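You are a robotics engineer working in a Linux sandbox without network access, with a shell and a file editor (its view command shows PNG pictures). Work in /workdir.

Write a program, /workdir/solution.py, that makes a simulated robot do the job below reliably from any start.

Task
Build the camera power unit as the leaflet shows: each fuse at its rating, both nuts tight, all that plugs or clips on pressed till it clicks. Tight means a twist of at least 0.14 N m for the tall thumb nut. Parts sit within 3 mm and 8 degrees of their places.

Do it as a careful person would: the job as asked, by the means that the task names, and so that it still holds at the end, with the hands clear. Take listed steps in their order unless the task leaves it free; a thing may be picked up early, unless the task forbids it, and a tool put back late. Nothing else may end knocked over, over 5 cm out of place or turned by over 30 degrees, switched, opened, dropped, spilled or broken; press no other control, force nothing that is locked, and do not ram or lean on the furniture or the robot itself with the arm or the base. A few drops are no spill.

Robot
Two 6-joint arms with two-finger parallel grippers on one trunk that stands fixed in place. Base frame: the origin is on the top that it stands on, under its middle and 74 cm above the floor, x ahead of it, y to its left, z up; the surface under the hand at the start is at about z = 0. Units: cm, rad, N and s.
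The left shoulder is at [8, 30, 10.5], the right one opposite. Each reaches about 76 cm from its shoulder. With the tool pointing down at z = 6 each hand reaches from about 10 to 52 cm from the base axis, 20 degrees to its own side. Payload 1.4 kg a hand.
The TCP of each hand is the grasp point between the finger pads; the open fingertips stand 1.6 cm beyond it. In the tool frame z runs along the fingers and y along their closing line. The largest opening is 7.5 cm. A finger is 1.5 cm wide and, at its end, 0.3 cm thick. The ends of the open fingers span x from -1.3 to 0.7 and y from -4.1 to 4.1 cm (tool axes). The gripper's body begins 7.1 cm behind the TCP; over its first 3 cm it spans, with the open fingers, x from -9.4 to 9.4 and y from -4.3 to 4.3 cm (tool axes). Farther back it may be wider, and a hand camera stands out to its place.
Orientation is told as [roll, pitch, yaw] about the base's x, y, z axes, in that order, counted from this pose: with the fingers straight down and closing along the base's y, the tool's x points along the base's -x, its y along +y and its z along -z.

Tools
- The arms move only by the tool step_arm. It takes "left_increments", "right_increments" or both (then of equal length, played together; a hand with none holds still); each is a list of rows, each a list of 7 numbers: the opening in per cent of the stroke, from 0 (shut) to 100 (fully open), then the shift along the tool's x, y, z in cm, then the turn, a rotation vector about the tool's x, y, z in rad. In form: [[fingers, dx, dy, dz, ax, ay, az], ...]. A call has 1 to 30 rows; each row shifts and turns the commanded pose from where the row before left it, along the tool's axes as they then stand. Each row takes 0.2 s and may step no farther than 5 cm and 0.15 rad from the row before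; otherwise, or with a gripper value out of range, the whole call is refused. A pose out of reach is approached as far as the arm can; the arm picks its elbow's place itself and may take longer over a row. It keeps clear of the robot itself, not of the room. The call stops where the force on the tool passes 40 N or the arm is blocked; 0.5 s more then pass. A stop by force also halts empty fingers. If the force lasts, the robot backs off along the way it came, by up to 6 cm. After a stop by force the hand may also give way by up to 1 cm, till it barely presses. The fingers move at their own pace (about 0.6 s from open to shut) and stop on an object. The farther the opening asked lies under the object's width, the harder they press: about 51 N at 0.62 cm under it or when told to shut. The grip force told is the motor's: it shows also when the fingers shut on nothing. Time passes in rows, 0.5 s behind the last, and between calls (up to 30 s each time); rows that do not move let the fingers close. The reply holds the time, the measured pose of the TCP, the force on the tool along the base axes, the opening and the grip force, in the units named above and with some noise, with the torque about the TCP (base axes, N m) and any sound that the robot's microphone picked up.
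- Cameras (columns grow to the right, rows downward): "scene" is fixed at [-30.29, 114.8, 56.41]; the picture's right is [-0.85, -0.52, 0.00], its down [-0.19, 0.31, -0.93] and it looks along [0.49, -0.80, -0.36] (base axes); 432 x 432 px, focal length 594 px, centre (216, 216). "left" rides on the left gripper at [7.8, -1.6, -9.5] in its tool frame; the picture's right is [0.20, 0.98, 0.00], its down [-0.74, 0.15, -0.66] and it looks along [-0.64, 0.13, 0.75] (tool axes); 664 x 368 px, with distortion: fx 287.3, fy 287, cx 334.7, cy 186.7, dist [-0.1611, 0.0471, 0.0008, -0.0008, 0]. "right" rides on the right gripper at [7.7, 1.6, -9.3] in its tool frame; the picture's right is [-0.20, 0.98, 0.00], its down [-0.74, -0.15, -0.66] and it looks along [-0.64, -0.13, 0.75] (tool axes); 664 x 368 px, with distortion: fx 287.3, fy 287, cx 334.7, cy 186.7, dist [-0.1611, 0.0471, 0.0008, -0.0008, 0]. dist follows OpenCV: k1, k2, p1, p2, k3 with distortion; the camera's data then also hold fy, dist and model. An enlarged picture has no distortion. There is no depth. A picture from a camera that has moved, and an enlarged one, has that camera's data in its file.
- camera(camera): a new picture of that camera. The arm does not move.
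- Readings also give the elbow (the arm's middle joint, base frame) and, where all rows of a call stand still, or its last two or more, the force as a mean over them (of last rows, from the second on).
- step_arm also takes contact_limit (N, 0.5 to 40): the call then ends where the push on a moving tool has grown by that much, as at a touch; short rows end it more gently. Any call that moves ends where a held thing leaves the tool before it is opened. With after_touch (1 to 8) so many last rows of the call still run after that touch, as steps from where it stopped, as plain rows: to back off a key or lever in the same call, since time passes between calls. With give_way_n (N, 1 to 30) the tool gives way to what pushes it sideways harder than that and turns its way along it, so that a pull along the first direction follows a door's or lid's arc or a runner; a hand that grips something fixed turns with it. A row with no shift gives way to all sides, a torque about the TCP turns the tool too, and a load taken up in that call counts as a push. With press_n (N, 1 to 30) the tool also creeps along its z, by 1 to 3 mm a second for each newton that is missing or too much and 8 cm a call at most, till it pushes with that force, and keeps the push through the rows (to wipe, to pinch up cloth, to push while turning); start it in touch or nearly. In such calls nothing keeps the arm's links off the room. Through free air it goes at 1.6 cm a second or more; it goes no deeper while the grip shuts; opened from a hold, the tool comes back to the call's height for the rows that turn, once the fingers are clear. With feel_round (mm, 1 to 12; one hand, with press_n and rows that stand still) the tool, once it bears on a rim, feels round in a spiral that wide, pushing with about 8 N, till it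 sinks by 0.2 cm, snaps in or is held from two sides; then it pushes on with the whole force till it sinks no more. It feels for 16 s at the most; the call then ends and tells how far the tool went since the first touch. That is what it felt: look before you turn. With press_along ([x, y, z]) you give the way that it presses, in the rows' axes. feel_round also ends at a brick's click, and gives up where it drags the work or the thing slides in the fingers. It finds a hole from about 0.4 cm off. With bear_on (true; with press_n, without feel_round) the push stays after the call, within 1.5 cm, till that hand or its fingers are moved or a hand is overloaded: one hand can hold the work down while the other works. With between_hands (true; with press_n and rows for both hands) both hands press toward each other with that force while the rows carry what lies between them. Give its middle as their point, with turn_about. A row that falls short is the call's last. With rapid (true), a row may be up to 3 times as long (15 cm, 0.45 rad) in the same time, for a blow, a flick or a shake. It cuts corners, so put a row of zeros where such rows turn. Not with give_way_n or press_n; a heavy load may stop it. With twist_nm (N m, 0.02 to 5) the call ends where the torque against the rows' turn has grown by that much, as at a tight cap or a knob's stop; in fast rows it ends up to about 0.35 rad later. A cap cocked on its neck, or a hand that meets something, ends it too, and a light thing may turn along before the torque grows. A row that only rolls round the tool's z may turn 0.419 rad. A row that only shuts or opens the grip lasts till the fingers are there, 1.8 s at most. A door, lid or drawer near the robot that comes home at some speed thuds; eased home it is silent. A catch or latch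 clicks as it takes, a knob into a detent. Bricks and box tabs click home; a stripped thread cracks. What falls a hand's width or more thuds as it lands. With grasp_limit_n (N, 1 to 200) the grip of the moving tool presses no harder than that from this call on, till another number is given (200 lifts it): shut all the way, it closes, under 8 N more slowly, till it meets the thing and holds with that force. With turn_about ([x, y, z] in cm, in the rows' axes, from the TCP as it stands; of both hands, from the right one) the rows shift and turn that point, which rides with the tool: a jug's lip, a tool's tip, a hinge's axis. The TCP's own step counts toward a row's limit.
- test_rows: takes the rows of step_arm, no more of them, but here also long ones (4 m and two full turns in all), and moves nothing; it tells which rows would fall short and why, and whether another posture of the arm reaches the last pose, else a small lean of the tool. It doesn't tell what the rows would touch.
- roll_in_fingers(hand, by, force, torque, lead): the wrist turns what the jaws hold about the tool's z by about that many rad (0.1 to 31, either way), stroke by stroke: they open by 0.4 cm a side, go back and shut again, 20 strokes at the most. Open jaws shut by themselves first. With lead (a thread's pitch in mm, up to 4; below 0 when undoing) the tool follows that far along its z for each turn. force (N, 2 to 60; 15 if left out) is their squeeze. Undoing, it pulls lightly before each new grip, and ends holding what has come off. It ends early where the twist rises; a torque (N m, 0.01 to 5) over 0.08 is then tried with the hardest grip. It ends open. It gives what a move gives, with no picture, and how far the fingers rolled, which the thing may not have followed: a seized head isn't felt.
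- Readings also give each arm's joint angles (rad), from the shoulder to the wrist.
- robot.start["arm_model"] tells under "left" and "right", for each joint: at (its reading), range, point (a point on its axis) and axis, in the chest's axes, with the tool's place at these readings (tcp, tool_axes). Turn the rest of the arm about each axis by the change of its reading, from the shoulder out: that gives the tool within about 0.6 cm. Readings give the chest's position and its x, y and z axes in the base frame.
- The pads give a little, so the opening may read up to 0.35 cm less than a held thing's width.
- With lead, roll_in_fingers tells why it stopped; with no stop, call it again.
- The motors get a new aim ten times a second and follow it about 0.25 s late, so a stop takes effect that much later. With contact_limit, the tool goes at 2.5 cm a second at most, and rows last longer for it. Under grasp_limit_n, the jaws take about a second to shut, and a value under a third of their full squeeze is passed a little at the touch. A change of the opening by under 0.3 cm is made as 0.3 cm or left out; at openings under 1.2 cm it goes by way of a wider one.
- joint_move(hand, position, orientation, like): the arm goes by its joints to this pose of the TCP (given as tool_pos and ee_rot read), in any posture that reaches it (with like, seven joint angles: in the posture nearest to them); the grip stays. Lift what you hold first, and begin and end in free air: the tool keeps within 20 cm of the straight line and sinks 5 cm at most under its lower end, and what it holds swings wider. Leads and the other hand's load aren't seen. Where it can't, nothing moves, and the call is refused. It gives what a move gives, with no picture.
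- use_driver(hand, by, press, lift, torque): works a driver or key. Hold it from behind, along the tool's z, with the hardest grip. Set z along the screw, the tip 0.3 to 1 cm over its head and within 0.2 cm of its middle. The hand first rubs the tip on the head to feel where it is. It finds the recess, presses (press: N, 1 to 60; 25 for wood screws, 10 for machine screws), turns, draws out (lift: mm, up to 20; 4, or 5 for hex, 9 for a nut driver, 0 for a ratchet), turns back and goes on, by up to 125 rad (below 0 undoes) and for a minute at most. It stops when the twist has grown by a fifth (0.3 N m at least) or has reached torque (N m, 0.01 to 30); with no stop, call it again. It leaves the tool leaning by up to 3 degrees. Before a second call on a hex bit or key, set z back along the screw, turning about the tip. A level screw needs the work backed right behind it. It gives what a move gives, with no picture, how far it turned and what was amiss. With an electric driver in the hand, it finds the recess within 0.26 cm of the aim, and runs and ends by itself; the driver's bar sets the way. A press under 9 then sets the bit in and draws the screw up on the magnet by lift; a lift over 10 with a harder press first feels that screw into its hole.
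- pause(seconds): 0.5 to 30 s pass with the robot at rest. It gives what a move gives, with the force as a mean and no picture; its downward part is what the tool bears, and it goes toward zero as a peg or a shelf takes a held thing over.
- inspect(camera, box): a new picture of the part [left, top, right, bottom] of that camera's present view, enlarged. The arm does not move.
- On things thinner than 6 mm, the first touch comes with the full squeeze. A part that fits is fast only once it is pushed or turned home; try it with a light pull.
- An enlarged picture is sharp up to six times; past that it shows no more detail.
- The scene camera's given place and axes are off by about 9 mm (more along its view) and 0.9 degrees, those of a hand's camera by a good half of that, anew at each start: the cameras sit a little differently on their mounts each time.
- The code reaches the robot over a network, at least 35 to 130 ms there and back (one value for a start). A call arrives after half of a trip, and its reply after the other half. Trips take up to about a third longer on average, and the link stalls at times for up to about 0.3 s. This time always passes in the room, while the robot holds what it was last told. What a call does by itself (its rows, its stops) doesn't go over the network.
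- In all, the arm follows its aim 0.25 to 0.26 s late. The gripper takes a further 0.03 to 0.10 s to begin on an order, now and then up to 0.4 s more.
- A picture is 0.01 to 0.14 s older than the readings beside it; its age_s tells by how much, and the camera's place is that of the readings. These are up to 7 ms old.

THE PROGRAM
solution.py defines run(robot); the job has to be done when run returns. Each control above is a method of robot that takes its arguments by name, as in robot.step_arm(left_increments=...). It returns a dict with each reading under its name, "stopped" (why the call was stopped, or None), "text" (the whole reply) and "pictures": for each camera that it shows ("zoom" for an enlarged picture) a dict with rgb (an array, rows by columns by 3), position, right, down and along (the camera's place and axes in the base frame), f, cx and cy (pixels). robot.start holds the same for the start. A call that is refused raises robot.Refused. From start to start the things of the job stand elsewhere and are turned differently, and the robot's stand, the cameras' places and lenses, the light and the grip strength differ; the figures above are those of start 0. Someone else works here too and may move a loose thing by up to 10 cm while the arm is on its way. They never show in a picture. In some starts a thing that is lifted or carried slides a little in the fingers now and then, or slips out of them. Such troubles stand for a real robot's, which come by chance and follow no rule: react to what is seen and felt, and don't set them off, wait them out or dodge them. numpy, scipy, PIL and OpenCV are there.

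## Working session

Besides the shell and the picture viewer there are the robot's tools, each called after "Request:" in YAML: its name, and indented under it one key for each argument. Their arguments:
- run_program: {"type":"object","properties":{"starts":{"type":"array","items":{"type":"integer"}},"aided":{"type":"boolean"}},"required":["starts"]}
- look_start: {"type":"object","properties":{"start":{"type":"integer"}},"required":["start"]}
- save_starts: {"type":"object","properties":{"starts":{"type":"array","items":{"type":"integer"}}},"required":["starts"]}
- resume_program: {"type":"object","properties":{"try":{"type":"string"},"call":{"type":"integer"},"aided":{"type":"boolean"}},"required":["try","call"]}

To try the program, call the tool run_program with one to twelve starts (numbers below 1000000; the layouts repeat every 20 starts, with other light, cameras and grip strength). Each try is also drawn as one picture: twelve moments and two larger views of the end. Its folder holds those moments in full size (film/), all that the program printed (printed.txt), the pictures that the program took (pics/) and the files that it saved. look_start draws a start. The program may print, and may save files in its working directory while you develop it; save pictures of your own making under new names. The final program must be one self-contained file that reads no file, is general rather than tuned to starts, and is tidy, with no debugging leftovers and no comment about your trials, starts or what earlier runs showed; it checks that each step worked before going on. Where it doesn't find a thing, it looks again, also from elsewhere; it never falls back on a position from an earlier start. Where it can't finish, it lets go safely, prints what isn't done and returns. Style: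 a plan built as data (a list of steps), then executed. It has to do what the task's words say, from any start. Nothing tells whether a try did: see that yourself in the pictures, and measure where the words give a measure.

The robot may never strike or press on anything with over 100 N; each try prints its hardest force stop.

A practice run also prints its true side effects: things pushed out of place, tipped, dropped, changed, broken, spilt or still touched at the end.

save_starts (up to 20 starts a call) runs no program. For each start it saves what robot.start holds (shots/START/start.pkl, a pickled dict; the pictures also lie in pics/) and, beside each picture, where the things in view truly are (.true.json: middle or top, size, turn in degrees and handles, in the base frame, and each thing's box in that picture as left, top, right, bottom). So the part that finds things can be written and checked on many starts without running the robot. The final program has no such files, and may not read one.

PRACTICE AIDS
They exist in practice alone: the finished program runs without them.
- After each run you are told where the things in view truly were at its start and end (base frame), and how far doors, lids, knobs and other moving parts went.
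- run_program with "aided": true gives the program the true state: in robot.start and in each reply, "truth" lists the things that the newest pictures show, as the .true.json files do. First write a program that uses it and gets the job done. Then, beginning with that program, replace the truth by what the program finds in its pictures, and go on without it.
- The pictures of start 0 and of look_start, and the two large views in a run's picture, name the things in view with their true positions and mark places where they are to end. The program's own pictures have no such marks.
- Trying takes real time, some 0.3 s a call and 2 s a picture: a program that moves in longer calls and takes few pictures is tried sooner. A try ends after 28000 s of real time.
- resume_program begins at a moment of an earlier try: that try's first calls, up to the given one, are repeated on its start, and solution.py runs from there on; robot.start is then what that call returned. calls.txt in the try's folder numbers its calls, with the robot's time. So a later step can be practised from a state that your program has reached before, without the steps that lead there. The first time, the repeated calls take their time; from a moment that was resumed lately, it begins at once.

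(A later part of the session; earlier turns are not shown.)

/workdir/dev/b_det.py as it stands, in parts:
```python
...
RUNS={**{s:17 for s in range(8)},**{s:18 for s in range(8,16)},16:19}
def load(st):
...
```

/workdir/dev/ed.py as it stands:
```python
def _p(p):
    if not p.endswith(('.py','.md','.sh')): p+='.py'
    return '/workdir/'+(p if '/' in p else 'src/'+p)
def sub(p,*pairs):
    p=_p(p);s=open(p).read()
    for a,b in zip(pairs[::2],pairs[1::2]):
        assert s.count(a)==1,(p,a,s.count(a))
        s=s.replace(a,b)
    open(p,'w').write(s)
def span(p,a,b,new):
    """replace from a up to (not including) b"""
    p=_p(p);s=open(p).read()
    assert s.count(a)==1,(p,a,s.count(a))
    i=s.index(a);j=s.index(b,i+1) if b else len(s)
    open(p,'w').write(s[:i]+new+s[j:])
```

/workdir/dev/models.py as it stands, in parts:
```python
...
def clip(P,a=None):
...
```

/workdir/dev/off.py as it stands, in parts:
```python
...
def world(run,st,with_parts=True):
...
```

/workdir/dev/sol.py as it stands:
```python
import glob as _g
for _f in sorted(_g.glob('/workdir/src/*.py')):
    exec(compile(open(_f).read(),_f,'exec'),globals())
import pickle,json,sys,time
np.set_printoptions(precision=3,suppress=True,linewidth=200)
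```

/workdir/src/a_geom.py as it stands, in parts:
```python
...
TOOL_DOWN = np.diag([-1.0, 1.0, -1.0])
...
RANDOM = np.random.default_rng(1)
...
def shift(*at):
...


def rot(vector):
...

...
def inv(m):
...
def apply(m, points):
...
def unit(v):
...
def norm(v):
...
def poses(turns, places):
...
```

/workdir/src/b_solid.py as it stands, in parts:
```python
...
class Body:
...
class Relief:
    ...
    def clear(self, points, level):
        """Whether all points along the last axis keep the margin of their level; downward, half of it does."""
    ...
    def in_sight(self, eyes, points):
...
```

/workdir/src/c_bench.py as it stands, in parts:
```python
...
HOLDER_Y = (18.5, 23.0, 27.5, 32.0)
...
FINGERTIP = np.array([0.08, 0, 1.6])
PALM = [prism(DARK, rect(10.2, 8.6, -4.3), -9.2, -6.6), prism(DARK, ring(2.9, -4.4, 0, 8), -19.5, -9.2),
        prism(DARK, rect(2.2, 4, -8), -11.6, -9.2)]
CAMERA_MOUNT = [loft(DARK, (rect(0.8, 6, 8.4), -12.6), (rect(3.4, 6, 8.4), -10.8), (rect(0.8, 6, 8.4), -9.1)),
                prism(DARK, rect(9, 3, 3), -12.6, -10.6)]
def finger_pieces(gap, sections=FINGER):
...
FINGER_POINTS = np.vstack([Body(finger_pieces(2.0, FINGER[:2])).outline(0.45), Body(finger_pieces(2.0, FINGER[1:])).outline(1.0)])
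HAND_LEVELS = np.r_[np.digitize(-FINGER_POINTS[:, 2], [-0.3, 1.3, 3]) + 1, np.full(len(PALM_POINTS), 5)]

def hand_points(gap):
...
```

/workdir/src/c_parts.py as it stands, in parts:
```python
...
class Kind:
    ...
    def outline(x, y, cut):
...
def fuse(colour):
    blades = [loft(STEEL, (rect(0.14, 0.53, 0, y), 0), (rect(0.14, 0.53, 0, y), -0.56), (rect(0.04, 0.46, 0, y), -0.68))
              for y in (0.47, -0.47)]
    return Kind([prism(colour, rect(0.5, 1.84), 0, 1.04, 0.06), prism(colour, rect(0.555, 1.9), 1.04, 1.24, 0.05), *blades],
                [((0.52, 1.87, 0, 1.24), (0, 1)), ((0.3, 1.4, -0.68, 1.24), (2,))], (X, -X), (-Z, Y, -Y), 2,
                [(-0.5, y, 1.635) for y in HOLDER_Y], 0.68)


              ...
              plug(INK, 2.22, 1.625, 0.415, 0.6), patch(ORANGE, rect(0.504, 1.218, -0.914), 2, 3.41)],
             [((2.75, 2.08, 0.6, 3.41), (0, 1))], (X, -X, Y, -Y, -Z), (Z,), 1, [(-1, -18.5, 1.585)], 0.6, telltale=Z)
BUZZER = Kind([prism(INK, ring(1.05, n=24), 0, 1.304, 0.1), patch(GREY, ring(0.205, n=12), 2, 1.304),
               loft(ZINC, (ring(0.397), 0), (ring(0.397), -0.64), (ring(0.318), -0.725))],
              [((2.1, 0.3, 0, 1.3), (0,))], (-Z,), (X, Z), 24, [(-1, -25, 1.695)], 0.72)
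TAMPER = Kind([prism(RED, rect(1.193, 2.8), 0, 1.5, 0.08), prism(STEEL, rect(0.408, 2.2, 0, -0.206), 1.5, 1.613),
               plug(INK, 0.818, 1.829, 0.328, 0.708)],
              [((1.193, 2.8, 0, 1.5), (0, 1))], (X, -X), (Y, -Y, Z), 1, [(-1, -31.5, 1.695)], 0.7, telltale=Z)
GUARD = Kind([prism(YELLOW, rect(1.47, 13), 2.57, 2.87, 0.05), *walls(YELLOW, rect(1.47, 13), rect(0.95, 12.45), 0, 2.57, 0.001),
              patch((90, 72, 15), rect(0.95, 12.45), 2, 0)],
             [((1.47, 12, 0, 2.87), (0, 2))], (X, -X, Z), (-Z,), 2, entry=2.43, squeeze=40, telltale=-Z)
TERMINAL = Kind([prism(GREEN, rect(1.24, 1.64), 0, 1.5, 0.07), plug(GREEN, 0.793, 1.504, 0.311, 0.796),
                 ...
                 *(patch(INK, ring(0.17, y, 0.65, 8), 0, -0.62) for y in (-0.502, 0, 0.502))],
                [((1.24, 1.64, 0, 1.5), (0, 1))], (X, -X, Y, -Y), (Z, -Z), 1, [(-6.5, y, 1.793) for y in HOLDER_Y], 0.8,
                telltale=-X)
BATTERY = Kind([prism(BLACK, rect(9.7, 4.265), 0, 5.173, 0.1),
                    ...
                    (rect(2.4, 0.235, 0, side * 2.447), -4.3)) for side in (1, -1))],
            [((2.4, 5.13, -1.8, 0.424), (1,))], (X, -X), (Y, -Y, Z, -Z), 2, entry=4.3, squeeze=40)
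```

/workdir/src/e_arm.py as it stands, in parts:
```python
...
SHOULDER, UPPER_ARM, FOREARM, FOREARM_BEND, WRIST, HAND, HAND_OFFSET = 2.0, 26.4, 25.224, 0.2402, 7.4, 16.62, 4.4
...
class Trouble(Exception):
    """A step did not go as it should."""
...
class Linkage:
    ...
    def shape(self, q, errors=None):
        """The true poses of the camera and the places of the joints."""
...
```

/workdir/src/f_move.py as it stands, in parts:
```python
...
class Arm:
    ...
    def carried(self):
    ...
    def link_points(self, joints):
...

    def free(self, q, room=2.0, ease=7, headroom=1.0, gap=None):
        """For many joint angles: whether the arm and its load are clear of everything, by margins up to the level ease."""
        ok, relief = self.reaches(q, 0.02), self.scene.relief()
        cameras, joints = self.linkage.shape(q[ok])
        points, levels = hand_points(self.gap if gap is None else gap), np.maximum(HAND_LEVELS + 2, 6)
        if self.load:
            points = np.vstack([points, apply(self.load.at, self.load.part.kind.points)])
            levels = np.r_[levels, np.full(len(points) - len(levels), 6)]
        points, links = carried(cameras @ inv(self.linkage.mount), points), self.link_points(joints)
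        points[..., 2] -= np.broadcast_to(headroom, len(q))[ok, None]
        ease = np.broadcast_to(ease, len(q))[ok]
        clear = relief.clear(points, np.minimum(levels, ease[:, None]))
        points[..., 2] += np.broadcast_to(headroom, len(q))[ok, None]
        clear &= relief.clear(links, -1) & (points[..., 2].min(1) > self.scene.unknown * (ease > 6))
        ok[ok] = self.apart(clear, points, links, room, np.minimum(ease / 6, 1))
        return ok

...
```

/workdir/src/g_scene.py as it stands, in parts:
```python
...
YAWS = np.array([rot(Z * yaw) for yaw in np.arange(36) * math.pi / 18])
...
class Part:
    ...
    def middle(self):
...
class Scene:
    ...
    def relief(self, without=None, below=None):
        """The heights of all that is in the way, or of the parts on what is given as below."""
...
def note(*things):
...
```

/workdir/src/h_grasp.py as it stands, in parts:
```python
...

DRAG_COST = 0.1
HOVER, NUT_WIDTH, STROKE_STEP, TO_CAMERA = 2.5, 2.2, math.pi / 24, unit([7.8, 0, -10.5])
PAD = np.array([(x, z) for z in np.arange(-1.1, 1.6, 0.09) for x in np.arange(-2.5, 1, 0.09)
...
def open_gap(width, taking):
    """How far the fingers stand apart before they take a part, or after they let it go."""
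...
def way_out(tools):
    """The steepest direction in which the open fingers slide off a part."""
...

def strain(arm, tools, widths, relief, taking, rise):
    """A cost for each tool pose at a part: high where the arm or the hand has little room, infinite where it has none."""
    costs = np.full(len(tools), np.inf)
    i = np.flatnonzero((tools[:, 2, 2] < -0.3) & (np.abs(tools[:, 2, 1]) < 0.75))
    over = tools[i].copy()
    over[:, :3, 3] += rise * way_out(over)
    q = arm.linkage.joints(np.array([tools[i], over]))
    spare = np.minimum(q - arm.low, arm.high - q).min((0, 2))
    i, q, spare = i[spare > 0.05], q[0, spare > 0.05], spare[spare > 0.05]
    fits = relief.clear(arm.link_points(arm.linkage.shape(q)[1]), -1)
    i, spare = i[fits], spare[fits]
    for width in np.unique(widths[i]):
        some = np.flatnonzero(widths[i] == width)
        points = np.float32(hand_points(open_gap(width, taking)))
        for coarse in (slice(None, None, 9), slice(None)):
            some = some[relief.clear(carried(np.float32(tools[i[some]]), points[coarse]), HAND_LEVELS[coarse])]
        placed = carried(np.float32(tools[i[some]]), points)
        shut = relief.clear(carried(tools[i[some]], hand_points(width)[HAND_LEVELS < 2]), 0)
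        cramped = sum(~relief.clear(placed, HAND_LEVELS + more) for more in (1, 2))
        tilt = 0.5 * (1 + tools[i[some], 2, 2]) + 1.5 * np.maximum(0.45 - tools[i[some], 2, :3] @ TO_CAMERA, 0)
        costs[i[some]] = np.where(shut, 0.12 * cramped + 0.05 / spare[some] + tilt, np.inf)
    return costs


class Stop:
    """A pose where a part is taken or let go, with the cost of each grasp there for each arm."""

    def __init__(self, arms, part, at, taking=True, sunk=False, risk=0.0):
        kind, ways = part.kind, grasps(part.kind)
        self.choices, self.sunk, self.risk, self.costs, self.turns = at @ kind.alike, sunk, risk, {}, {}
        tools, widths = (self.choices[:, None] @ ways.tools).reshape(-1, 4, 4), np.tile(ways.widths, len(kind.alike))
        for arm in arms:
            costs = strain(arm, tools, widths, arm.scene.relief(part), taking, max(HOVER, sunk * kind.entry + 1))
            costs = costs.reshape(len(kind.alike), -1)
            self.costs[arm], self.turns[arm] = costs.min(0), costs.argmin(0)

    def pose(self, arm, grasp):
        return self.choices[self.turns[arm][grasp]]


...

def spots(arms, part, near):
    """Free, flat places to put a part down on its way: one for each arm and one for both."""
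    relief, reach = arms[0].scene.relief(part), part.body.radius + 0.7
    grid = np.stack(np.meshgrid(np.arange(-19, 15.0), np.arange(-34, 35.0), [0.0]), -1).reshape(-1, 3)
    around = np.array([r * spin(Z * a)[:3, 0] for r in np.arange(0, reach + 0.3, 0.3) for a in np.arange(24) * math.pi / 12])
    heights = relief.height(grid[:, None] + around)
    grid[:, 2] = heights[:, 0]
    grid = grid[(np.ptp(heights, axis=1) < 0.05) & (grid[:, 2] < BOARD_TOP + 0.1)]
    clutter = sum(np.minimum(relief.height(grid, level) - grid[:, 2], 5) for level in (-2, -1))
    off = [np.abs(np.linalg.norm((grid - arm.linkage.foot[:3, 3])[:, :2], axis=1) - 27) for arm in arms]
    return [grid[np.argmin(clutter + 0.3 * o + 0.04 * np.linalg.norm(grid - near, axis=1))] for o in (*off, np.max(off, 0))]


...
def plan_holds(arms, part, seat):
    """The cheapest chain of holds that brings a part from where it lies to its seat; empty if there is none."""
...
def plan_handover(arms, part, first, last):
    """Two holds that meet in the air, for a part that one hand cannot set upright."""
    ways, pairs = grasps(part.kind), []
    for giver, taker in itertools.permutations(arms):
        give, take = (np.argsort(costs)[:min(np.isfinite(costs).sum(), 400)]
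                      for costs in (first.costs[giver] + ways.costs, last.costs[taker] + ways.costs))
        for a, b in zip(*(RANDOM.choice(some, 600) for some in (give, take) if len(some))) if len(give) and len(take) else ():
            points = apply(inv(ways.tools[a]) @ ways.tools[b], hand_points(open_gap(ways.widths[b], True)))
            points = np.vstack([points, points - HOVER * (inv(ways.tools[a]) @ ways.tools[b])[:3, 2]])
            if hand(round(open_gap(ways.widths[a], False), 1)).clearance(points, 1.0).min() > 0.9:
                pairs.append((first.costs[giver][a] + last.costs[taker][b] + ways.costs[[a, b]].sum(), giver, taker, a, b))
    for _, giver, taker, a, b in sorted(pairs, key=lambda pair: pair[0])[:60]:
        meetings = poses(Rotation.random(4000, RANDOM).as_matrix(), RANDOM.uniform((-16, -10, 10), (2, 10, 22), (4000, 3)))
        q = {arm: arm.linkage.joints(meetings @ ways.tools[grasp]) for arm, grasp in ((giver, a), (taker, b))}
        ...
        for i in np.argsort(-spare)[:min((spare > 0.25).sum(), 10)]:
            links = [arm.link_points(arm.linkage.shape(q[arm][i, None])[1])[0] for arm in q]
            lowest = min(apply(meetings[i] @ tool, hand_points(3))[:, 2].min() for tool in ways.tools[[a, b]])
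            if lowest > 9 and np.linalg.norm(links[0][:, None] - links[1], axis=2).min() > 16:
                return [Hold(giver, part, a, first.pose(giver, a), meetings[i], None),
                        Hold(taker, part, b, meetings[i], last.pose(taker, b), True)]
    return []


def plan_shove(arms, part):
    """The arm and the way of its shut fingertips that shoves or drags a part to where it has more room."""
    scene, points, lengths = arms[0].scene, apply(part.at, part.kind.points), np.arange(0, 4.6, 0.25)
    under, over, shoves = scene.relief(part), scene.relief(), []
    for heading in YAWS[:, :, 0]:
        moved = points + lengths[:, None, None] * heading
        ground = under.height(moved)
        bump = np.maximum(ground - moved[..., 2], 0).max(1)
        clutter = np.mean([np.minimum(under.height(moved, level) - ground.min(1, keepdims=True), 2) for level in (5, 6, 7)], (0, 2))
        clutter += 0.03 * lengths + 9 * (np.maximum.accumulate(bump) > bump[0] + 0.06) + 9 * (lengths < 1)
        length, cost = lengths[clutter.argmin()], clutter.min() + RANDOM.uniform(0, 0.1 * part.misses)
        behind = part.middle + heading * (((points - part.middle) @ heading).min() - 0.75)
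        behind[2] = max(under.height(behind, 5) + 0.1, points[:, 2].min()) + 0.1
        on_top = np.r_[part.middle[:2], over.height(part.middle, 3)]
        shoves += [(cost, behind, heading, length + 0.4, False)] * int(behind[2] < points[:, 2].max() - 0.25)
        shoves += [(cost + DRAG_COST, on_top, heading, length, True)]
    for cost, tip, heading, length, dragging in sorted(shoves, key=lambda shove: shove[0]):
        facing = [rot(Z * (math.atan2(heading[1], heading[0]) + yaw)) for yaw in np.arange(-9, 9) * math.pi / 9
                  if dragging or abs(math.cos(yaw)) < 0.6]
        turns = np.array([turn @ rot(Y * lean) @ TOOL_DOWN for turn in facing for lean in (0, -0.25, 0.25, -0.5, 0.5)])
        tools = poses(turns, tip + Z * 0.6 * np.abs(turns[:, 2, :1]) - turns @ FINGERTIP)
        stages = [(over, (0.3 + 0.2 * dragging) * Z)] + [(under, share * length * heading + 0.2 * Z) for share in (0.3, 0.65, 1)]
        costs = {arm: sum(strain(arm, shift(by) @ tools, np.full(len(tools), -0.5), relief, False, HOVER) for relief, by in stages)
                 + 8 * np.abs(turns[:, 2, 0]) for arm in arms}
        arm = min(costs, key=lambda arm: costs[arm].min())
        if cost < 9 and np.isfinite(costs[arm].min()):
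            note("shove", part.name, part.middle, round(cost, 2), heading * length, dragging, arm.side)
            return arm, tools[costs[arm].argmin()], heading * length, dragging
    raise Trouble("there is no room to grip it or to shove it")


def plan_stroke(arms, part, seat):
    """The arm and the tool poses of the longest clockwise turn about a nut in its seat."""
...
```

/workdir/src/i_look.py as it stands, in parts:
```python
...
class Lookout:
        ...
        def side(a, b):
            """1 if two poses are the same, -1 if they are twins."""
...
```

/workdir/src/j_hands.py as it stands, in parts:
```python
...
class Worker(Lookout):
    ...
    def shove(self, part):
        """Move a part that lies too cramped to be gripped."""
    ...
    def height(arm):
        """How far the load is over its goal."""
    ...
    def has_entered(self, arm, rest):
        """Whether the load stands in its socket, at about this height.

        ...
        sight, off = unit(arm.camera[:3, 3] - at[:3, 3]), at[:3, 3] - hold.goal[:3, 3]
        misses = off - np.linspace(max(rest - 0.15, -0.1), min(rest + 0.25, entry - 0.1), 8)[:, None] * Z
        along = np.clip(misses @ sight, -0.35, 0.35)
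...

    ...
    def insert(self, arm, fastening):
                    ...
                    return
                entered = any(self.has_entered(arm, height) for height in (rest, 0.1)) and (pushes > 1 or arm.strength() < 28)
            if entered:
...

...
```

```bash
cd /workdir; cat src/i_look.py; cat dev/t_run.py dev/t_full.py dev/t1.py dev/off.py dev/b_plan.py
```

```text
# ======================================================================== getting to know the scene


def all_parts():
    """The things of the job, those first that are the hardest to mistake."""
    kinds = [("fuse guard", GUARD), ("battery", BATTERY), ("relay", RELAY), *[("terminal block", TERMINAL)] * 4,
             *[("thumb nut", NUT)] * 2, ("supply module", MODULE), ("tamper contact", TAMPER), ("buzzer", BUZZER),
             *[(f"{amps} A fuse", FUSES[amps]) for amps in (3, 10, 5)], ("battery clip", CLIP), ("2 A fuse", FUSES[2])]
    return [Part(name, kind) for name, kind in kinds]


class Lookout:
    """The two arms as the eyes of the job."""

    def __init__(self, robot):
        self.robot, self.scene = robot, Scene(all_parts())
        self.arms = left, right = Arm(robot, self.scene, "left"), Arm(robot, self.scene, "right")
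        left.other, right.other = right, left

    def get_bearings(self):
        for arm in self.arms:
            self.find_chassis(arm)
        for arm in self.arms:
            self.make_room(arm)
            self.tour(arm, np.array([(-4, 3, PCB_TOP), (3, -3, PCB_TOP)]), 3, 3)
            if not any(arm.find_fingers() for _ in range(3)):
                raise Trouble(f"the {arm.side} fingers were not seen")
        base = nudged(self.arms[0].linkage.foot, self.arms[0].linkage.errors[:6]) @ inv(self.arms[0].foot)
        self.scene.scenery.append((TRUNK, base))
        self.scene.fixed.add(TRUNK, base)
        self.scene.reliefs.clear()

    def find_chassis(self, arm):
        """From postures that are safe wherever it stands."""
        inward = -np.sign(arm.foot[1, 3])
        turns = np.array([rot((x, y, z)) for x in (-0.1, 0, 0.1) for y in (-0.1, 0, 0.1) for z in (-0.15, 0, 0.15)])
        for x, y, yaw in ((23, 16, 0.7), (20, 15, 0.4), (26, 17, 1.0), (19, 18, 0.8)):
            goal = backward(inv(arm.foot) @ pose(tool_turn(0, -0.1, inward * yaw), (x, -inward * y, 17)))
            if not arm.follow(forward(np.linspace(backward(arm.aim), goal, 12)[1:])[0]):
                continue
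            view = arm.look()
            guess = guesses([Clues(view, CHASSIS, CHASSIS.middle, 11, [])], CHASSIS, turns, CHASSIS.middle, 11, Relief([]))[0][1]
            off = view.on_level(view.project(apply(guess, CHASSIS.middle)), CHASSIS.middle[2]) - CHASSIS.middle
            arm.expose(view.moved(shift(-off)))
            sight = turn_onto(Z, unit(view.eye))
            starts = [EYE, EYE, EYE, *[shift(-off) @ guess] * 2]
            found = max((fit([view], BENCH, at, spread_of(at, (0.45, 0.45, 1.3), 0.05, CHASSIS.middle, sight), [(TABLE, EYE)], 500)
                         for at in starts), key=lambda f: f.support)
            note("chassis", arm.side, off, round(found.support, 2), step_between(EYE, found.at))
            if found.support > 0.27:
                arm.linkage.foot = shift(-off) @ arm.linkage.foot
                arm.linkage.learn(view.q, view.moved(inv(found.at)).at, found.spread)
                return
        raise Trouble("the chassis was not found")

    @staticmethod
    def make_room(arm):
        """Park the other arm, high up and swung outward."""
        other = arm.other
        parked = np.array([0.45 * np.sign(other.foot[1, 3]), -0.25, 1.25, 1.35, 0, 0])
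        if other.stride(other.q, parked) > 3:
            other.travel(parked)

    @staticmethod
    def tour(arm, targets, times, most, near=20, far=29):
        """Views from a few postures, in which each target shows so many times."""
        q, cameras, shown = arm.vantages(targets, near, far)
        wanted, fresh, views = np.full(len(targets), float(times)), np.ones(len(q)), []
        for _ in range(most):
            gain = shown @ wanted ** 2 / len(targets) * fresh
            if len(q) == 0 or gain.max() < 0.01:
                break
            best = np.argmax(gain / (150 + arm.stride(q, arm.q)))
            fresh *= np.clip(np.linalg.norm(cameras[:, :3, 3] - cameras[best, :3, 3], axis=1) / 12, 0, 1)
            try:
                arm.travel(q[best])
            except Trouble:
                continue
            view = arm.look()
            if arm.anchor(view) or len(arm.linkage.sightings) > 3:
                wanted = np.maximum(wanted - shown[best], 0)
                views.append(view)
        return views

    def survey(self, around=None):
        """Views of the room round a place, or of all the room that parts may lie in."""
        targets = np.array([(x, y, 0.0) for x in range(-24, 19, 3) for y in range(-45, 46, 3)])
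        targets[:, 2] = self.scene.bare.height(targets)
        targets = targets[self.scene.fixed.height(targets, 5) < 4]
        if around is None:
            shares = [(arm, targets[targets[:, 1] * arm.foot[1, 3] >= 0], 8) for arm in self.arms[::-1]]
        else:
            shares = [(self.by_nearness(around)[0], targets[np.argsort(np.linalg.norm(targets - around, axis=1))[:45]], 4)]
        views = []
        for arm, targets, most in shares:
            self.make_room(arm)
            views += self.tour(arm, targets, 2, most)
        return views

    def take_stock(self):
        """Find all parts, so that the arms can keep clear of them."""
        views, doubtful = self.survey(), []
        note("survey", len(views), views)
        for part in self.scene.parts:
            merit, at = (self.scene.suspects(part, views, 4) or [(0, None)])[0]
            part.at = at if merit > 0.7 * LIKELY else None
            doubtful += [part] * int(merit < CLEAR)
            note("stock", part.name, round(merit, 2), None if at is None else apply(at, part.body.middle))
        for part in doubtful:
            with contextlib.suppress(Trouble):
                self.locate(part, 2)
        self.scene.unknown = 0.0

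    def by_nearness(self, place):
        return sorted(self.arms, key=lambda arm: norm(arm.linkage.foot[:3, 3] - place))

    def close_ups(self, place, radius, faces=lambda: [Z]):
        """Enlarged views of a place, each from another side, and if possible onto one of the faces."""
        for arm in self.by_nearness(place):
            top = place + Z * max(self.scene.relief().height(place) - place[2], 0)
            self.make_room(arm)
            q, cameras, shown = arm.vantages(top[None], 12 + radius, 19 + radius, 5000)
            q, sides = q[shown[:, 0]], unit(cameras[shown[:, 0], :3, 3] - place)
            novelty = 1 - 0.5 * np.abs(sides[:, 2] - 0.8)
            for _ in range(min(len(q), 6)):
                facing = np.clip((sides @ np.transpose(faces())).max(1), 0.15, 0.6)
                best = np.argmax(novelty * facing / (100 + arm.stride(q, arm.q)))
                novelty *= np.clip(np.linalg.norm(sides - sides[best], axis=1), 0, 1)
                try:
                    arm.travel(q[best])
                except Trouble:
                    continue
                arm.anchor(arm.look())
                yield arm.look(place, radius)

    def examine(self, part, guess):
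        """Look from close by whether a part lies about there, and how. True if it does."""
        scene, kind, body = self.scene, part.kind, part.body
        part.at, place, reach = guess, apply(guess, body.middle), 0.4 + 0.25 * body.radius
        views, ranking, votes, marked = [], [(0, guess)], [], kind.telltale is not None

        def telltales():
            return [(ranking[0][1] @ turn)[:3, :3] @ kind.telltale for turn in (EYE, kind.twin)] if marked else [Z]

        def side(a, b):
            """1 if two poses are the same, -1 if they are twins."""
            return int(scene.same(kind, a, b, 1, 0.5)) - int(marked and scene.same(kind, a @ kind.twin, b, 1, 0.5))

        for view in itertools.islice(self.close_ups(place, body.radius + reach, telltales), 4):
            views.append(view)
            found = scene.recognise(part, [view], place, reach, [guess])
            rivals = [at for _, at in distinct(found[:3] + ranking[:3], kind.alike, 4)]
            ranking = distinct([scene.weigh(part, at, views) for at in rivals + [rivals[0] @ kind.twin] * marked], kind.alike, 4)
            merit, best = ranking[0]
            lead = merit - max([m for m, at in ranking if not side(best, at)], default=0)
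            if marked:
                votes.append((best, scene.contest(part, best, view)))
            vote = sum(side(best, at) * v for at, v in votes) + 0.5 * sum(merit - m for m, at in ranking if side(best, at) < 0)
            note("examine", part.name, [round(m, 2) for m, _ in found[:3]], [round(m, 2) for m, _ in ranking], round(lead, 2), round(vote, 2))
            keep(view, part, best, "examine")
            if merit < 0.6 * SURE and len(views) > 1 or merit > SURE and lead * len(views) > 0.12 and abs(vote) >= 0.3 * marked:
                break
        part.sure = ranking[0][0] > 0.9 * SURE
        part.at = scene.settled(part, best @ kind.twin if vote < 0 else best, views[-1].eye) if part.sure else None
        part.last_seen = place
        scene.mistaken += [] if part.sure else [(kind, place)]
        return part.sure

    def read_ratings(self):
        """The rating that is printed beside each fuse holder."""
        evidence = np.zeros((len(ROW_Y), len(FUSES)))
        orders = np.array(list(itertools.permutations(range(len(FUSES)))))
        for view in self.close_ups(np.array([LABEL_X, np.mean(ROW_Y), PCB_TOP]), 6.5):
            matches = np.array([label_matches(view, y, FUSES) for y in ROW_Y])
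            evidence += matches * (matches.max(1, keepdims=True) > 0.8)
            totals = evidence[np.arange(len(ROW_Y)), orders].sum(1)
            note("ratings", matches.ravel(), np.diff(np.sort(totals))[-1])
            if np.diff(np.sort(totals))[-1] > 0.08:
                return [list(FUSES)[i] for i in orders[totals.argmax()]]
        raise Trouble("the ratings on the circuit board could not be read")

    def locate(self, part, searches=6):
        """Make sure where and how a part lies; if it is lost, look for it near by and all over, in turn."""
        if part.sure or part.at is not None and self.examine(part, part.at):
            return
        unknown, self.scene.unknown = self.scene.unknown, max(self.scene.unknown, min(1 + part.body.radius, 7))
        try:
            for search in range(searches):
                views = self.survey(None if search % 2 else part.last_seen)
                if search % 2 == 0:
                    self.scene.mistaken.clear()
                if any(merit > 0.6 * LIKELY and self.examine(part, at) for merit, at in self.scene.suspects(part, views, 5)[:3]):
                    return
        finally:
            self.scene.unknown = unknown
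        raise Trouble(f"the {part.name} was not found")
import pickle,time,traceback
np.set_printoptions(precision=2,suppress=True,linewidth=200)
SAY=print;LOG=open('log.txt','w')
def print(*a,**k): note('PRINT',*a)
T0=time.time();ROBOT=[]
def note(*things):
    t=max(a.reply['time_s'] for a in ROBOT[0].arms) if ROBOT else 0
    line=' '.join(map(str,(f'[{t:4.0f} {time.time()-T0:4.0f}]',*things))).replace('np.float64','')
    LOG.write(re.sub(r'  +',' ',line)+'\n');LOG.flush()
    if things[0] in('DONE','FAILED'): SAY(line)
def pack(v,tag):
    d={k:x for k,x in v.__dict__.items() if k not in('arm','own','found','rgb','valid','oddities')}
    d.update(side=v.arm.side,tag=tag,rgb=np.clip(v.rgb*0.8,0,255).astype('u1'),valid=np.packbits(v.valid),gap=getattr(v,'gap',v.arm.gap),hand=v.own[0][1] if v.own else None,others=[at for _,at in v.own[1:]])
    return d
def keep(view,part,at,tag):
    d=pack(view,tag);d.update(name=part.name,part_at=at,time=max(a.reply['time_s'] for a in ROBOT[0].arms));KEPT.append(d)
def dump(w,extra={}):
    pickle.dump(dict(V=KEPT,**extra,parts=[(p.name,p.at) for p in w.scene.parts],
        link={a.side:a.linkage.__dict__ for a in w.arms}),open('views.pkl','wb'))
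exec_=None
NAMES={'supply module':MODULE,'standby block battery':BATTERY,'purple blade fuse':FUSES[3],'red blade fuse':FUSES[10],'grey blade fuse':FUSES[2],'orange blade fuse':FUSES[5],
 'terminal block':TERMINAL,'fuse guard':GUARD,'plug-in relay':RELAY,'round buzzer':BUZZER,'tamper contact':TAMPER,'tall thumb nut':NUT,'battery clip':CLIP}
class Spy:
    def __init__(s,robot):
        s.r=robot;s.start=robot.start;s.Refused=robot.Refused;s.things=[];s.now=[];s.n=0;s.add(robot.start)
    def add(s,reply):
        if reply.get('truth'): s.now=reply['truth']
        for t in reply.get('truth') or []:
            c=np.array(t.get('centre',t.get('top',[0,0,0])))
            s.things=[u for u in s.things if u['name']!=t['name'] or (t['name'] in('terminal block','tall thumb nut') and norm(np.array(u['centre'])-c)>0.5)]+[t]
    def __getattr__(s,name):
        def call(**k):
            r=getattr(s.r,name)(**k);s.n+=1;s.add(r);return r
        return call
def to_bench(w):
    off=np.mean([nudged(a.linkage.foot,a.linkage.errors[:6])@inv(a.foot) for a in w.arms],0)[:3,3]
    return np.array([min((-26.5,-31.5,-36.5),key=lambda x:abs(x-off[0])),min((2,-3,-8),key=lambda x:abs(x-off[1])),0])
_keep=keep
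def keep(view,part,at,tag):
    w=ROBOT[0];T=[t for t in w.robot.now if NAMES.get(t['name']) is part.kind]
    if T:
        e=[apply(at,part.body.middle)-np.array(t['centre'])-to_bench(w) for t in T];k=np.argmin(np.linalg.norm(e,axis=1))
        if norm(e[k])>0.3: note('   OFF',tag,e[k],'tilt',T[k].get('tilt'))
    if tag!='hand' or len(KEPT)%3==0: _keep(view,part,at,tag)
    del KEPT[:-250]
_note=note
def note(*a):
    if a[0]=='survey': EXTRA.setdefault('survey',[pack(v,'survey') for v in a[2]]);a=a[:2]
    _note(*a)
EXTRA={}
def run(robot):
    spy=Spy(robot);w=Worker(spy);ROBOT.append(w);w.limit=time.time()+1500;summary=[]
    try:
        w.get_bearings();w.take_stock();EXTRA.update(stock=[p.at for p in w.scene.parts],truth=list(spy.things),off=to_bench(w))
        for p in w.scene.parts:
            e=[norm(p.middle-np.array(t['centre'])-to_bench(w)) for t in spy.things if NAMES.get(t['name']) is p.kind and p.at is not None]
            if min(e,default=9)>0.8: note('STOCK wrong',p.name,None if p.at is None else p.middle);summary.append('stock:'+p.name)
        plan=make_plan(w.read_ratings())
        for i,step in enumerate(plan):
            if i in SKIP: continue
            part=w.scene.loose(step.part);note('=====',step.part,'call',spy.n);w.limit=time.time()+LIMIT;t=time.time()
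            try: w.bring(part,shift(step.seat));note('OK',step.part,part.misses,round(time.time()-t));summary+=[f'{step.part}*{part.misses}']*(part.misses>0)
            except Exception as e:
                note('FAILED',step.part,e if isinstance(e,(Trouble,TimeoutError)) else traceback.format_exc()[-700:]);part.seated=True;w.recover()
                if any(a.load for a in w.arms) or time.time()-T0>TOTAL: break
        w.withdraw();note('DONE',*summary)
    except Exception: note('FAILED',traceback.format_exc()[-700:])
    finally: dump(w,EXTRA)
_loc=Worker.locate
def locate(self,part,*a):
    if time.time()>self.limit: raise TimeoutError('limit')
    _loc(self,part,*a)
Worker.locate=locate
_screw=Worker.screw_down
Worker.screw_down=lambda s,part,seat: _screw(s,part,seat) if SCREW(s) else None
SKIP=();LIMIT=600;TOTAL=4500;SCREW=lambda w: to_bench(w)[1]==-8
from tools import *
class Rb: pass
def world(run,st,with_parts=True):
    V,D=loadviews(run,st)
    rb=Rb();rb.start=pickle.load(open(f'/workdir/shots/{int(st)%20}/start.pkl','rb'))
    w=Worker(rb);sc=w.scene;sc.unknown=0
    for a in w.arms: a.linkage.__dict__.update(D['link'][a.side])
    base=nudged(w.arms[0].linkage.foot,w.arms[0].linkage.errors[:6])@inv(w.arms[0].foot)
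    sc.scenery.append((TRUNK,base));sc.fixed.add(TRUNK,base)
    if with_parts:
        for p,(n,at) in zip(sc.parts,D['parts']): p.at=at
    return w,V,D
SEATS=[('supply module',(4.6,5.7,1.5)),('thumb nut',(5.8,10.8,1.7)),('thumb nut',(5.8,0.6,1.7)),('relay',(-5.5,-3.8,2.9)),('buzzer',(-1.4,-3.8,2.9)),('tamper contact',(5,-4,2.4)),
 *[(f'{a} A fuse',(-2,y,3.3)) for a,y in zip((3,10,2,5),ROW_Y)],('fuse guard',(-2,5.1,2.1)),*[('terminal block',(-5.8,y,3.0)) for y in ROW_Y],('battery',(0,-9.4,1.5)),('battery clip',(0,-9.4,6.68))]
"""Offline benchmark of the planner against stock/S.pkl"""
from b_det import *
def setup(st):
    w,D,res=load(st)
    for p,r in zip(w.scene.parts,res): p.at=r[2]
    return w
if __name__=='__main__':
  for st in map(int,sys.argv[1:]):
    w=setup(st);sc=w.scene;t=time.time();out=[]
    for name,seat in SEATS:
        p=[p for p in sc.parts if p.name==name and not p.seated][0]
        if p.at is not None:
            try:
                h=plan_holds(w.arms,p,shift(seat));out.append(''.join(x.arm.side[0] if x.sunk is not None else '>' for x in h))
            except Trouble: out.append(f'[{name} {p.middle.round(1)} up {p.at[2,:3].round(2)}]')
        else: out.append('?')
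        p.at,p.seated=shift(seat),True
    print(st,round(time.time()-t),' '.join(out),flush=True)
```

```bash
cd /workdir/dev; cat > e2.py <<'E'
from ed import *
sub('c_parts','for y in HOLDER_Y], 0.68)','for y in HOLDER_Y], 0.68, 0.5)','1.585)], 0.6, telltale','1.585)], 0.6, 0.4, telltale','1.695)], 0.72)','1.695)], 0.72, 0.35)',
 '1.695)], 0.7, telltale','1.695)], 0.7, 0.15, telltale','entry=2.43,','entry=2.43, rest=0.15,','for y in HOLDER_Y], 0.8,\n','for y in HOLDER_Y], 0.8, 0.15,\n','entry=4.3,','entry=4.3, rest=0.2,')
sub('j_hands','np.linspace(max(rest - 0.15, -0.1), min(rest + 0.25, entry - 0.1), 8)','np.linspace(-0.1, min(rest + 0.25, entry - 0.1), 14)',
 'entered = any(self.has_entered(arm, height) for height in (rest, 0.1)) and (','entered = self.has_entered(arm, rest) and (')
sub('h_grasp','DRAG_COST = 0.1\n','')
span('h_grasp','def strain(','class Stop:','''def fitting(relief, tools, points, levels):
    """For each of many tool poses, whether these points of the hand keep clear."""
    tools, points, fits = np.float32(tools), np.float32(points), np.ones(len(tools), bool)
    for first in range(6):
        for some in np.array_split(np.flatnonzero(fits), fits.sum() // 3000 + 1):
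            fits[some] = relief.clear(carried(tools[some], points[first::6]), levels[first::6])
    return fits


def strain(arm, tools, widths, relief, taking, rise, watched=None):
    """A cost for each tool pose at a part: high where the arm or the hand has little room, or its camera a poor view of
    the watched place; infinite where it cannot be."""
    costs, steep = np.full(len(tools), np.inf), tools[:, 2, :3] @ TO_CAMERA
    i = np.flatnonzero((tools[:, 2, 2] < -0.3) & (np.abs(tools[:, 2, 1]) < 0.75) & (steep > 0.1))
    for width in np.unique(widths[i]):
        some = i[widths[i] == width]
        some = some[fitting(relief, tools[some], hand_points(open_gap(width, False)), HAND_LEVELS)]
        some = some[fitting(relief, tools[some], hand_points(width)[HAND_LEVELS < 2], 0 * HAND_LEVELS[HAND_LEVELS < 2])]
        over = tools[some].copy()
        over[:, :3, 3] += rise * way_out(over)
        q = arm.linkage.joints(np.array([tools[some], over]))
        spare = np.minimum(q - arm.low, arm.high - q).min((0, 2))
        some, q, spare = some[spare > 0.05], q[0, spare > 0.05], spare[spare > 0.05]
        cameras, joints = arm.linkage.shape(q)
        cost = 0.05 / spare + 0.5 * (1 + tools[some, 2, 2]) + 3 * np.maximum(0.55 - steep[some], 0)
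        if watched is not None:
            cost += 3.0 * ~relief.in_sight(cameras[:, :3, 3] + taking * HOVER * Z, watched)
        fits = relief.clear(arm.link_points(joints), -1) & arm.clear_of_itself(cameras, joints)
        some = some[fits]
        costs[some] = cost[fits]
        for more, dearer in ((0, 0.6), (1, 0.12), (2, 0.12)):
            costs[some] += dearer
            some = some[fitting(relief, tools[some], hand_points(open_gap(width, taking)), HAND_LEVELS + more)]
            costs[some] -= dearer
            costs[np.setdiff1d(i[widths[i] == width], some)] += 0.12 * (more < 2)
    return costs


''')
sub('h_grasp','''        for more, dearer in ((0, 0.6), (1, 0.12), (2, 0.12)):
            costs[some] += dearer
            some = some[fitting(relief, tools[some], hand_points(open_gap(width, taking)), HAND_LEVELS + more)]
            costs[some] -= dearer
            costs[np.setdiff1d(i[widths[i] == width], some)] += 0.12 * (more < 2)
''','''        for more, cramped in enumerate((0.85, 0.24, 0.12)):
            fits = fitting(relief, tools[some], hand_points(open_gap(width, taking)), HAND_LEVELS + more)
            costs[some[~fits]] += cramped
            some = some[fits]
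''')
sub('h_grasp','''        for arm in arms:
            costs = strain(arm, tools, widths, arm.scene.relief(part), taking, max(HOVER, sunk * kind.entry + 1))
''','''        relief, watched = arms[0].scene.relief(part), apply(at, part.body.middle)
        watched[2] = max(relief.height(watched, 4) + 0.2, watched[2] * taking)
        for arm in arms:
            costs = strain(arm, tools, widths, relief, taking, max(HOVER, sunk * kind.entry + 1), watched)
''')
span('h_grasp','def plan_shove(','def plan_stroke','''def plan_shove(arms, part):
    """The arm, the pose of its shut fingers and their way, to shove a part to where it has more room."""
    scene, points, lengths = arms[0].scene, apply(part.at, part.kind.points), np.arange(0, 5.1, 0.25)
    under, over, shoves = scene.relief(part), scene.relief(), []
    for heading in YAWS[:, :, 0]:
        moved = points + lengths[:, None, None] * heading
        ground = under.height(moved)
        bump = np.maximum(ground - moved[..., 2], 0).max(1)
        clutter = np.mean([np.minimum(under.height(moved, level) - ground.min(1, keepdims=True), 2) for level in (5, 6, 7)], (0, 2))
        clutter += 0.02 * lengths + 9 * (np.maximum.accumulate(bump) > bump[0] + 0.06) + 9 * (lengths < 1)
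        clutter += 0.06 * np.min([awkwardness(arm, moved.mean(1)) for arm in arms], 0)
        behind = part.middle + heading * (((points - part.middle) @ heading).min() - 0.55)
        behind[2] = max(under.height(behind, 4) + 0.1, points[:, 2].min()) + 0.1
        if behind[2] < points[:, 2].max() - 0.25 and clutter.min() < 9:
            shoves.append((clutter.min() + RANDOM.uniform(0, 0.1 * part.misses), behind, heading, lengths[clutter.argmin()] + 0.3))
    for cost, tip, heading, length in sorted(shoves, key=lambda shove: shove[0]):
        facing = [rot(Z * (math.atan2(heading[1], heading[0]) + yaw)) for yaw in np.arange(-9, 9) * math.pi / 9 if abs(math.cos(yaw)) < 0.6]
        turns = np.array([turn @ rot(Y * lean) @ rot(X * cant) @ TOOL_DOWN
                          for turn in facing for lean in (0, -0.25, 0.25, -0.5, 0.5) for cant in (0, -0.3, 0.3)])
        tools = poses(turns, tip + Z * 0.6 * np.abs(turns[:, 2, :1]) - turns @ FINGERTIP)
        stages = [(over, 0.3 * Z)] + [(under, share * length * heading + 0.2 * Z) for share in (0.3, 0.65, 1)]
        costs = {arm: sum(strain(arm, shift(by) @ tools, np.full(len(tools), -0.5), relief, False, HOVER) for relief, by in stages)
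                 + 8 * np.abs(turns[:, 2, 0]) for arm in arms}
        arm = min(costs, key=lambda arm: costs[arm].min())
        if np.isfinite(costs[arm].min()):
            note("shove", part.name, part.middle, round(cost, 2), heading * length, arm.side)
            return arm, tools[costs[arm].argmin()], heading * length
    raise Trouble("there is no room to grip it or to shove it")


''')
sub('h_grasp','def spots(arms','''def awkwardness(arm, places):
    """How far places are from the distance at which an arm works best."""
    return np.abs(np.linalg.norm((places - arm.linkage.foot[:3, 3])[:, :2], axis=1) - 27)


def spots(arms''','''    off = [np.abs(np.linalg.norm((grid - arm.linkage.foot[:3, 3])[:, :2], axis=1) - 27) for arm in arms]''','''    off = [awkwardness(arm, grid) for arm in arms]''')
sub('h_grasp','''            links = [arm.link_points(arm.linkage.shape(q[arm][i, None])[1])[0] for arm in q]
            lowest = min(apply(meetings[i] @ tool, hand_points(3))[:, 2].min() for tool in ways.tools[[a, b]])
            if lowest > 9 and np.linalg.norm(links[0][:, None] - links[1], axis=2).min() > 16:
''','''            links = [arm.link_points(arm.linkage.shape(q[arm][i, None])[1])[0] for arm in q]
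            points = np.vstack([apply(meetings[i] @ tool @ shift(-back * Z), hand_points(4)) for tool in ways.tools[[a, b]] for back in (0, 5)])
            if points[:, 2].min() > 9 and giver.scene.relief().clear(np.vstack([points, *links]), -1) \\
                    and np.linalg.norm(links[0][:, None] - links[1], axis=2).min() > 16:
''')
sub('f_move','''    def free(self, q''','''    def clear_of_itself(self, cameras, joints):
        """Whether the hand keeps away from the shoulder and the upper arm."""
        hull = carried(cameras @ inv(self.linkage.mount), HAND_HULL) - joints[:, None, 1]
        way = unit(joints[:, None, 2] - joints[:, None, 1])
        along = np.clip((hull * way).sum(2, keepdims=True), 0, UPPER_ARM)
        return np.linalg.norm(hull - along * way, axis=2).min(1, initial=99) > 7

    def free(self, q''')
sub('f_move','''        clear &= relief.clear(links, -1) & (''','''        clear &= (self.clear_of_itself(cameras, joints) | (ease < 3)) & relief.clear(links, -1) & (''')
sub('c_bench','''HAND_LEVELS = ''','''HAND_HULL = Body(finger_pieces(4.0) + PALM + CAMERA_MOUNT).outline(5.0)
HAND_LEVELS = ''')
E
python3 e2.py; cat b_det.py | head -40; ls stock; cat tools.py | head -30; grep -l "robot's body" ../runs/*/*/log.txt ../runs/*/log.txt 2>/dev/null; ls ../runs | tail -12
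```

```text
"""Offline benchmark of the stock-taking against stock/S.pkl"""
from stock import *
RUNS={**{s:17 for s in range(8)},**{s:18 for s in range(8,16)},16:19}
def load(st):
    w,V,D=world(RUNS[st],st,False);w.scene.views=views_of(w,D);return w,D,pickle.load(open(f'stock/{st}.pkl','rb'))
if __name__=='__main__':
  for st in map(int,sys.argv[1:]):
    w,D,res=load(st);sc=w.scene;t=time.time();bad=[]
    for p in sc.parts:
        T=[r[1] for r in res if r[0]==p.name and r[1] is not None]
        F=sc.suspects(p,sc.views,4);ok=[bool(T) and min(norm((apply(at,p.body.middle)-q)[:2]) for q in T)<0.8+0.2*p.body.radius for m,at in F]
        good=max([m for (m,at),o in zip(F,ok) if o],default=0);fake=max([(m,tuple(apply(at,p.body.middle).round().astype(int).tolist())) for (m,at),o in zip(F,ok) if not o],default=(0,0))
        if good<0.85 or fake[0]>0.7: bad.append(f'{p.name}: {good:.2f} vs {fake[0]:.2f} {fake[1]};')
        p.at=F[0][1] if F and F[0][0]>LIKELY else None
    print(st,round(time.time()-t),*bad,flush=True)
0.pkl
1.pkl
10.pkl
11.pkl
12.pkl
13.pkl
14.pkl
15.pkl
16.pkl
2.pkl
3.pkl
4.pkl
5.pkl
6.pkl
7.pkl
8.pkl
9.pkl
from sol import *
def campose(c):
    u,_,v=np.linalg.svd(np.c_[c['right'],c['down'],c['along']]);return pose(u@v,c['position'])
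def draw(view,items,scene=(),scale=1,count=1500):
    im=np.clip(view.rgb,0,255).astype('u1')
    im=cv2.resize(im,None,fx=scale,fy=scale,interpolation=cv2.INTER_CUBIC)
    for i,(body,at) in enumerate(items):
        e=Edges(view,body,at,list(scene)+[x for j,x in enumerate(items) if j!=i],count)
        for p in (e.pixels+0.5)*scale-0.5:
            u,v=np.rint(p).astype(int)
            if 0<=v<im.shape[0] and 0<=u<im.shape[1]: im[v,u]=(255,0,255)
            if scale>=2: im[v:v+2,u:u+2]=(255,0,255)
    return im[::-1,::-1].copy()
def sheet(ims,out='/workdir/v/a.png',cols=3,labels=None,scale=1):
    if scale!=1: ims=[cv2.resize(i,None,fx=scale,fy=scale,interpolation=cv2.INTER_AREA) for i in ims]
    h=max(i.shape[0] for i in ims);w=max(i.shape[1] for i in ims)
    W=np.zeros((h*((len(ims)+cols-1)//cols),w*cols,3),'u1')
    for j,i in enumerate(ims):
        y,x=j//cols*h,j%cols*w
        W[y:y+i.shape[0],x:x+i.shape[1]]=i
        if labels: cv2.putText(W,str(labels[j]),(x+3,y+14),0,0.45,(255,255,0))
    cv2.imwrite(out,W[...,::-1])
def calibrate(make,P,obs,free=None,iters=4,prior=0.3,count=700,wide=(2.5,1.5,1,0.7),verbose=True):
    """obs: list of dict(view, at, spread, scene). Joint fit of the model's numbers and the poses."""
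    P=dict(P);P0=dict(P);free=free or list(P)
    for it in range(iters):
        body=make(P)
        dE=[]
        for k in free:
            b2=make({**P,k:P[k]+1e-3})
../runs/023_start201/log.txt
../runs/023_start209/log.txt
../runs/023_start211/log.txt
023_start208
023_start209
023_start211
023_start212
023_start213
023_start217
023_start218
023_start219
024_start1
024_start2
025_start3
025_start4
```

```bash
cd /workdir/dev; cat sol.py; grep -h -B3 -A2 "robot's body" ../runs/023*/log.txt | cut -c1-260 | head -30; cat > b_plan.py <<'E'
"""Offline benchmark of the planner against stock/S.pkl"""
from b_det import *
def setup(st):
    w,V,D=world(RUNS[st],st,False)
    for p,r in zip(w.scene.parts,pickle.load(open(f'stock/{st}.pkl','rb'))): p.at=r[2]
    return w
def bench(st):
    w=setup(st);sc=w.scene;t=time.time();out=[]
    for name,seat in SEATS:
        p=[p for p in sc.parts if p.name==name and not p.seated][0]
        if p.at is not None:
            h=plan_holds(w.arms,p,shift(seat))
            if h: out.append(''.join(x.arm.side[0] if x.sunk is not None else '>' for x in h))
            else:
                try: a,tool,way=plan_shove(w.arms,p);s=way.round(1)
                except Trouble: s='NONE'
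                out.append(f'[{name} {p.middle.round(1)} up {p.at[2,:3].round(1)} shove {s}]')
        else: out.append('?')
        p.at,p.seated=shift(seat),True
    sys.stderr.write(' '.join(map(str,(st,round(time.time()-t),*out)))+'\n')
if __name__=='__main__':
  for st in map(int,sys.argv[1:]): bench(st)
E
python3 -m cProfile -s tottime b_plan.py 3 | grep -v "^plan\|^shove" | head -24
```

```text
import glob as _g
for _f in sorted(_g.glob('/workdir/src/*.py')):
    exec(compile(open(_f).read(),_f,'exec'),globals())
import pickle,json,sys,time
np.set_printoptions(precision=3,suppress=True,linewidth=200)
[ 154 380] anchor left 0.51 721 [-0.08 -0.04 -0.09 0. 0. 0.01]
[ 158 383] anchor left 0.54 666 [-0.02 -0.1 -0.07 -0. -0. 0. ]
[ 159 386] anchor left 0.53 631 [-0.01 -0.06 -0.05 -0. 0. 0. ]
[ 165 391] said left left hand out of reach, approached as far as the arm can: row 20 (row 20: the arm would meet the robot's body; short by 0.8 cm and 0.087 rad)
[ 165 393] suspect battery clip [-22.6 42. 1.6] 2 0.59
[ 165 394] suspect battery clip [ 6.8 35.4 1.6] 2 0.39
--
[ 192 431] anchor left 0.53 336 [ 0.18 0.04 -0.01 -0. -0. 0. ]
[ 192 432] examine battery clip [(0.81), (0.79), (0.75)] [(0.64), (0.57), (0.53)] 0.07 0.0
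[ 192 432] OFF examine [-39.73 75.32 1.85] tilt 90
[ 196 436] said left left hand out of reach, approached as far as the arm can: row 15 (row 15: the arm would meet the robot's body; short by 0.3 cm and 0.14 rad)
[ 199 440] anchor left 0.35 527 [ 0.22 -0.27 -0.06 0. -0.01 -0. ]
[ 199 442] examine battery clip [(0.55), (0.41), (0.4)] [(0.33), (0.3), (0.29), (0.27)] 0.02 0.0
--
[1777 3531] anchor right 0.0 0 [0. 0. 0. 0. 0. 0.]
[1777 3533] examine battery clip [(1.42), (1.33), (1.3)] [(0.58), (0.57), (0.55), (0.53)] 0.0 0.0
[1792 3548] anchor left 0.45 838 [ 0.06 0.09 0.07 -0. -0. 0. ]
[1797 3553] said left left hand out of reach, approached as far as the arm can: row 20 (row 20: the arm would meet the robot's body; short by 0.2 cm and 0.087 rad)
[1798 3554] said left left hand out of reach, approached as far as the arm can: row 1 (row 1: the arm would meet the robot's body; short by 0.7 cm and 0.122 rad)
[1801 3558] anchor left 0.54 383 [-0.03 0.04 0.06 -0. -0. -0. ]
[1801 3558] suspect battery clip [-2.8 41.7 1.6] 1 0.72
--
[1801 3560] suspect battery clip [-11.5 32.1 1.6] 2 0.44
[1808 3568] anchor left 0.55 292 [-0.11 0.14 0.04 0. -0. -0. ]
[1808 3569] examine battery clip [(0.63), (0.58), (0.58)] [(0.67), (0.65), (0.5), (0.13)] 0.02 0.0
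[1811 3572] said left left hand out of reach, approached as far as the arm can: row 6 (row 6: the arm would meet the robot's body; short by 0.3 cm and 0.07 rad)
[1814 3576] anchor left 0.57 454 [-0.08 0.12 -0.09 0.01 0. 0. ]
[1814 3578] examine battery clip [(0.53), (0.49), (0.44)] [(0.41), (0.4), (0.36), (0.31)] 0.01 0.0
[1817 3581] anchor left 0.66 723 [-0.1 0.1 -0.05 -0. -0. 0. ]
[1817 3583] examine battery clip [(1.2), (1.16), (1.13)] [(0.89), (0.75), (0.7), (0.39)] 0.13 0.0
         7077160 function calls (7060015 primitive calls) in 101.259 seconds

   Ordered by: internal time

   ncalls  tottime  percall  cumtime  percall filename:lineno(function)
    51776   17.149    0.000   17.227    0.000 a_geom.py:108(carried)
    58399   16.080    0.000   28.794    0.000 b_solid.py:135(cells)
   335049   15.892    0.000   15.892    0.000 {method 'reduce' of 'numpy.ufunc' objects}
    63341   11.045    0.000   11.045    0.000 _methods.py:98(_clip)
    55059    9.044    0.000   41.713    0.001 b_solid.py:160(height)
     6336    5.401    0.001   14.091    0.002 b_solid.py:58(clearance)
   142773    5.387    0.000    5.387    0.000 {method 'astype' of 'numpy.ndarray' objects}
       25    4.556    0.182   26.857    1.074 h_grasp.py:16(on_faces)
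    53166    2.245    0.000   44.564    0.001 b_solid.py:164(clear)
     5054    1.063    0.000    2.222    0.000 e_arm.py:11(forward)
      960    0.892    0.001   70.088    0.073 h_grasp.py:96(__init__)
     8170    0.874    0.000   59.660    0.007 h_grasp.py:56(fitting)
     1372    0.766    0.001   68.634    0.050 h_grasp.py:65(strain)
     1634    0.752    0.000    2.268    0.001 f_move.py:88(clear_of_itself)
     1654    0.731    0.000    1.000    0.001 e_arm.py:30(backward)
      378    0.550    0.001    0.957    0.003 b_solid.py:138(add)
    20216    0.543    0.000    0.543    0.000 e_arm.py:16(link)
    15175    0.357    0.000    0.372    0.000 shape_base.py:380(stack)
    49045    0.343    0.000    0.770    0.000 _shape_base_impl.py:749(array_split)3 100 ll l l r r rrr r [10 A fuse [ 0.8 38.8  0.6] up [ 0.9 -0.3  0.3] shove [-5.2  0.9  0. ]] l lll >l [terminal block [12.   5.9  1.5] up [ 1. -0.  0.] shove [-0.  -5.3  0. ]] [terminal block [ 1.9 24.   1.6] up [ 1.  -0.1  0. ] shove [1.5 1.8 0. ]] [terminal block [-18.   14.8   0.6] up [ 1. -0.  0.] shove [-1.  -0.8  0. ]] [terminal block [-23.2  15.9   0.6] up [1. 0. 0.] shove [ 1.5 -4.   0. ]] r rl
```

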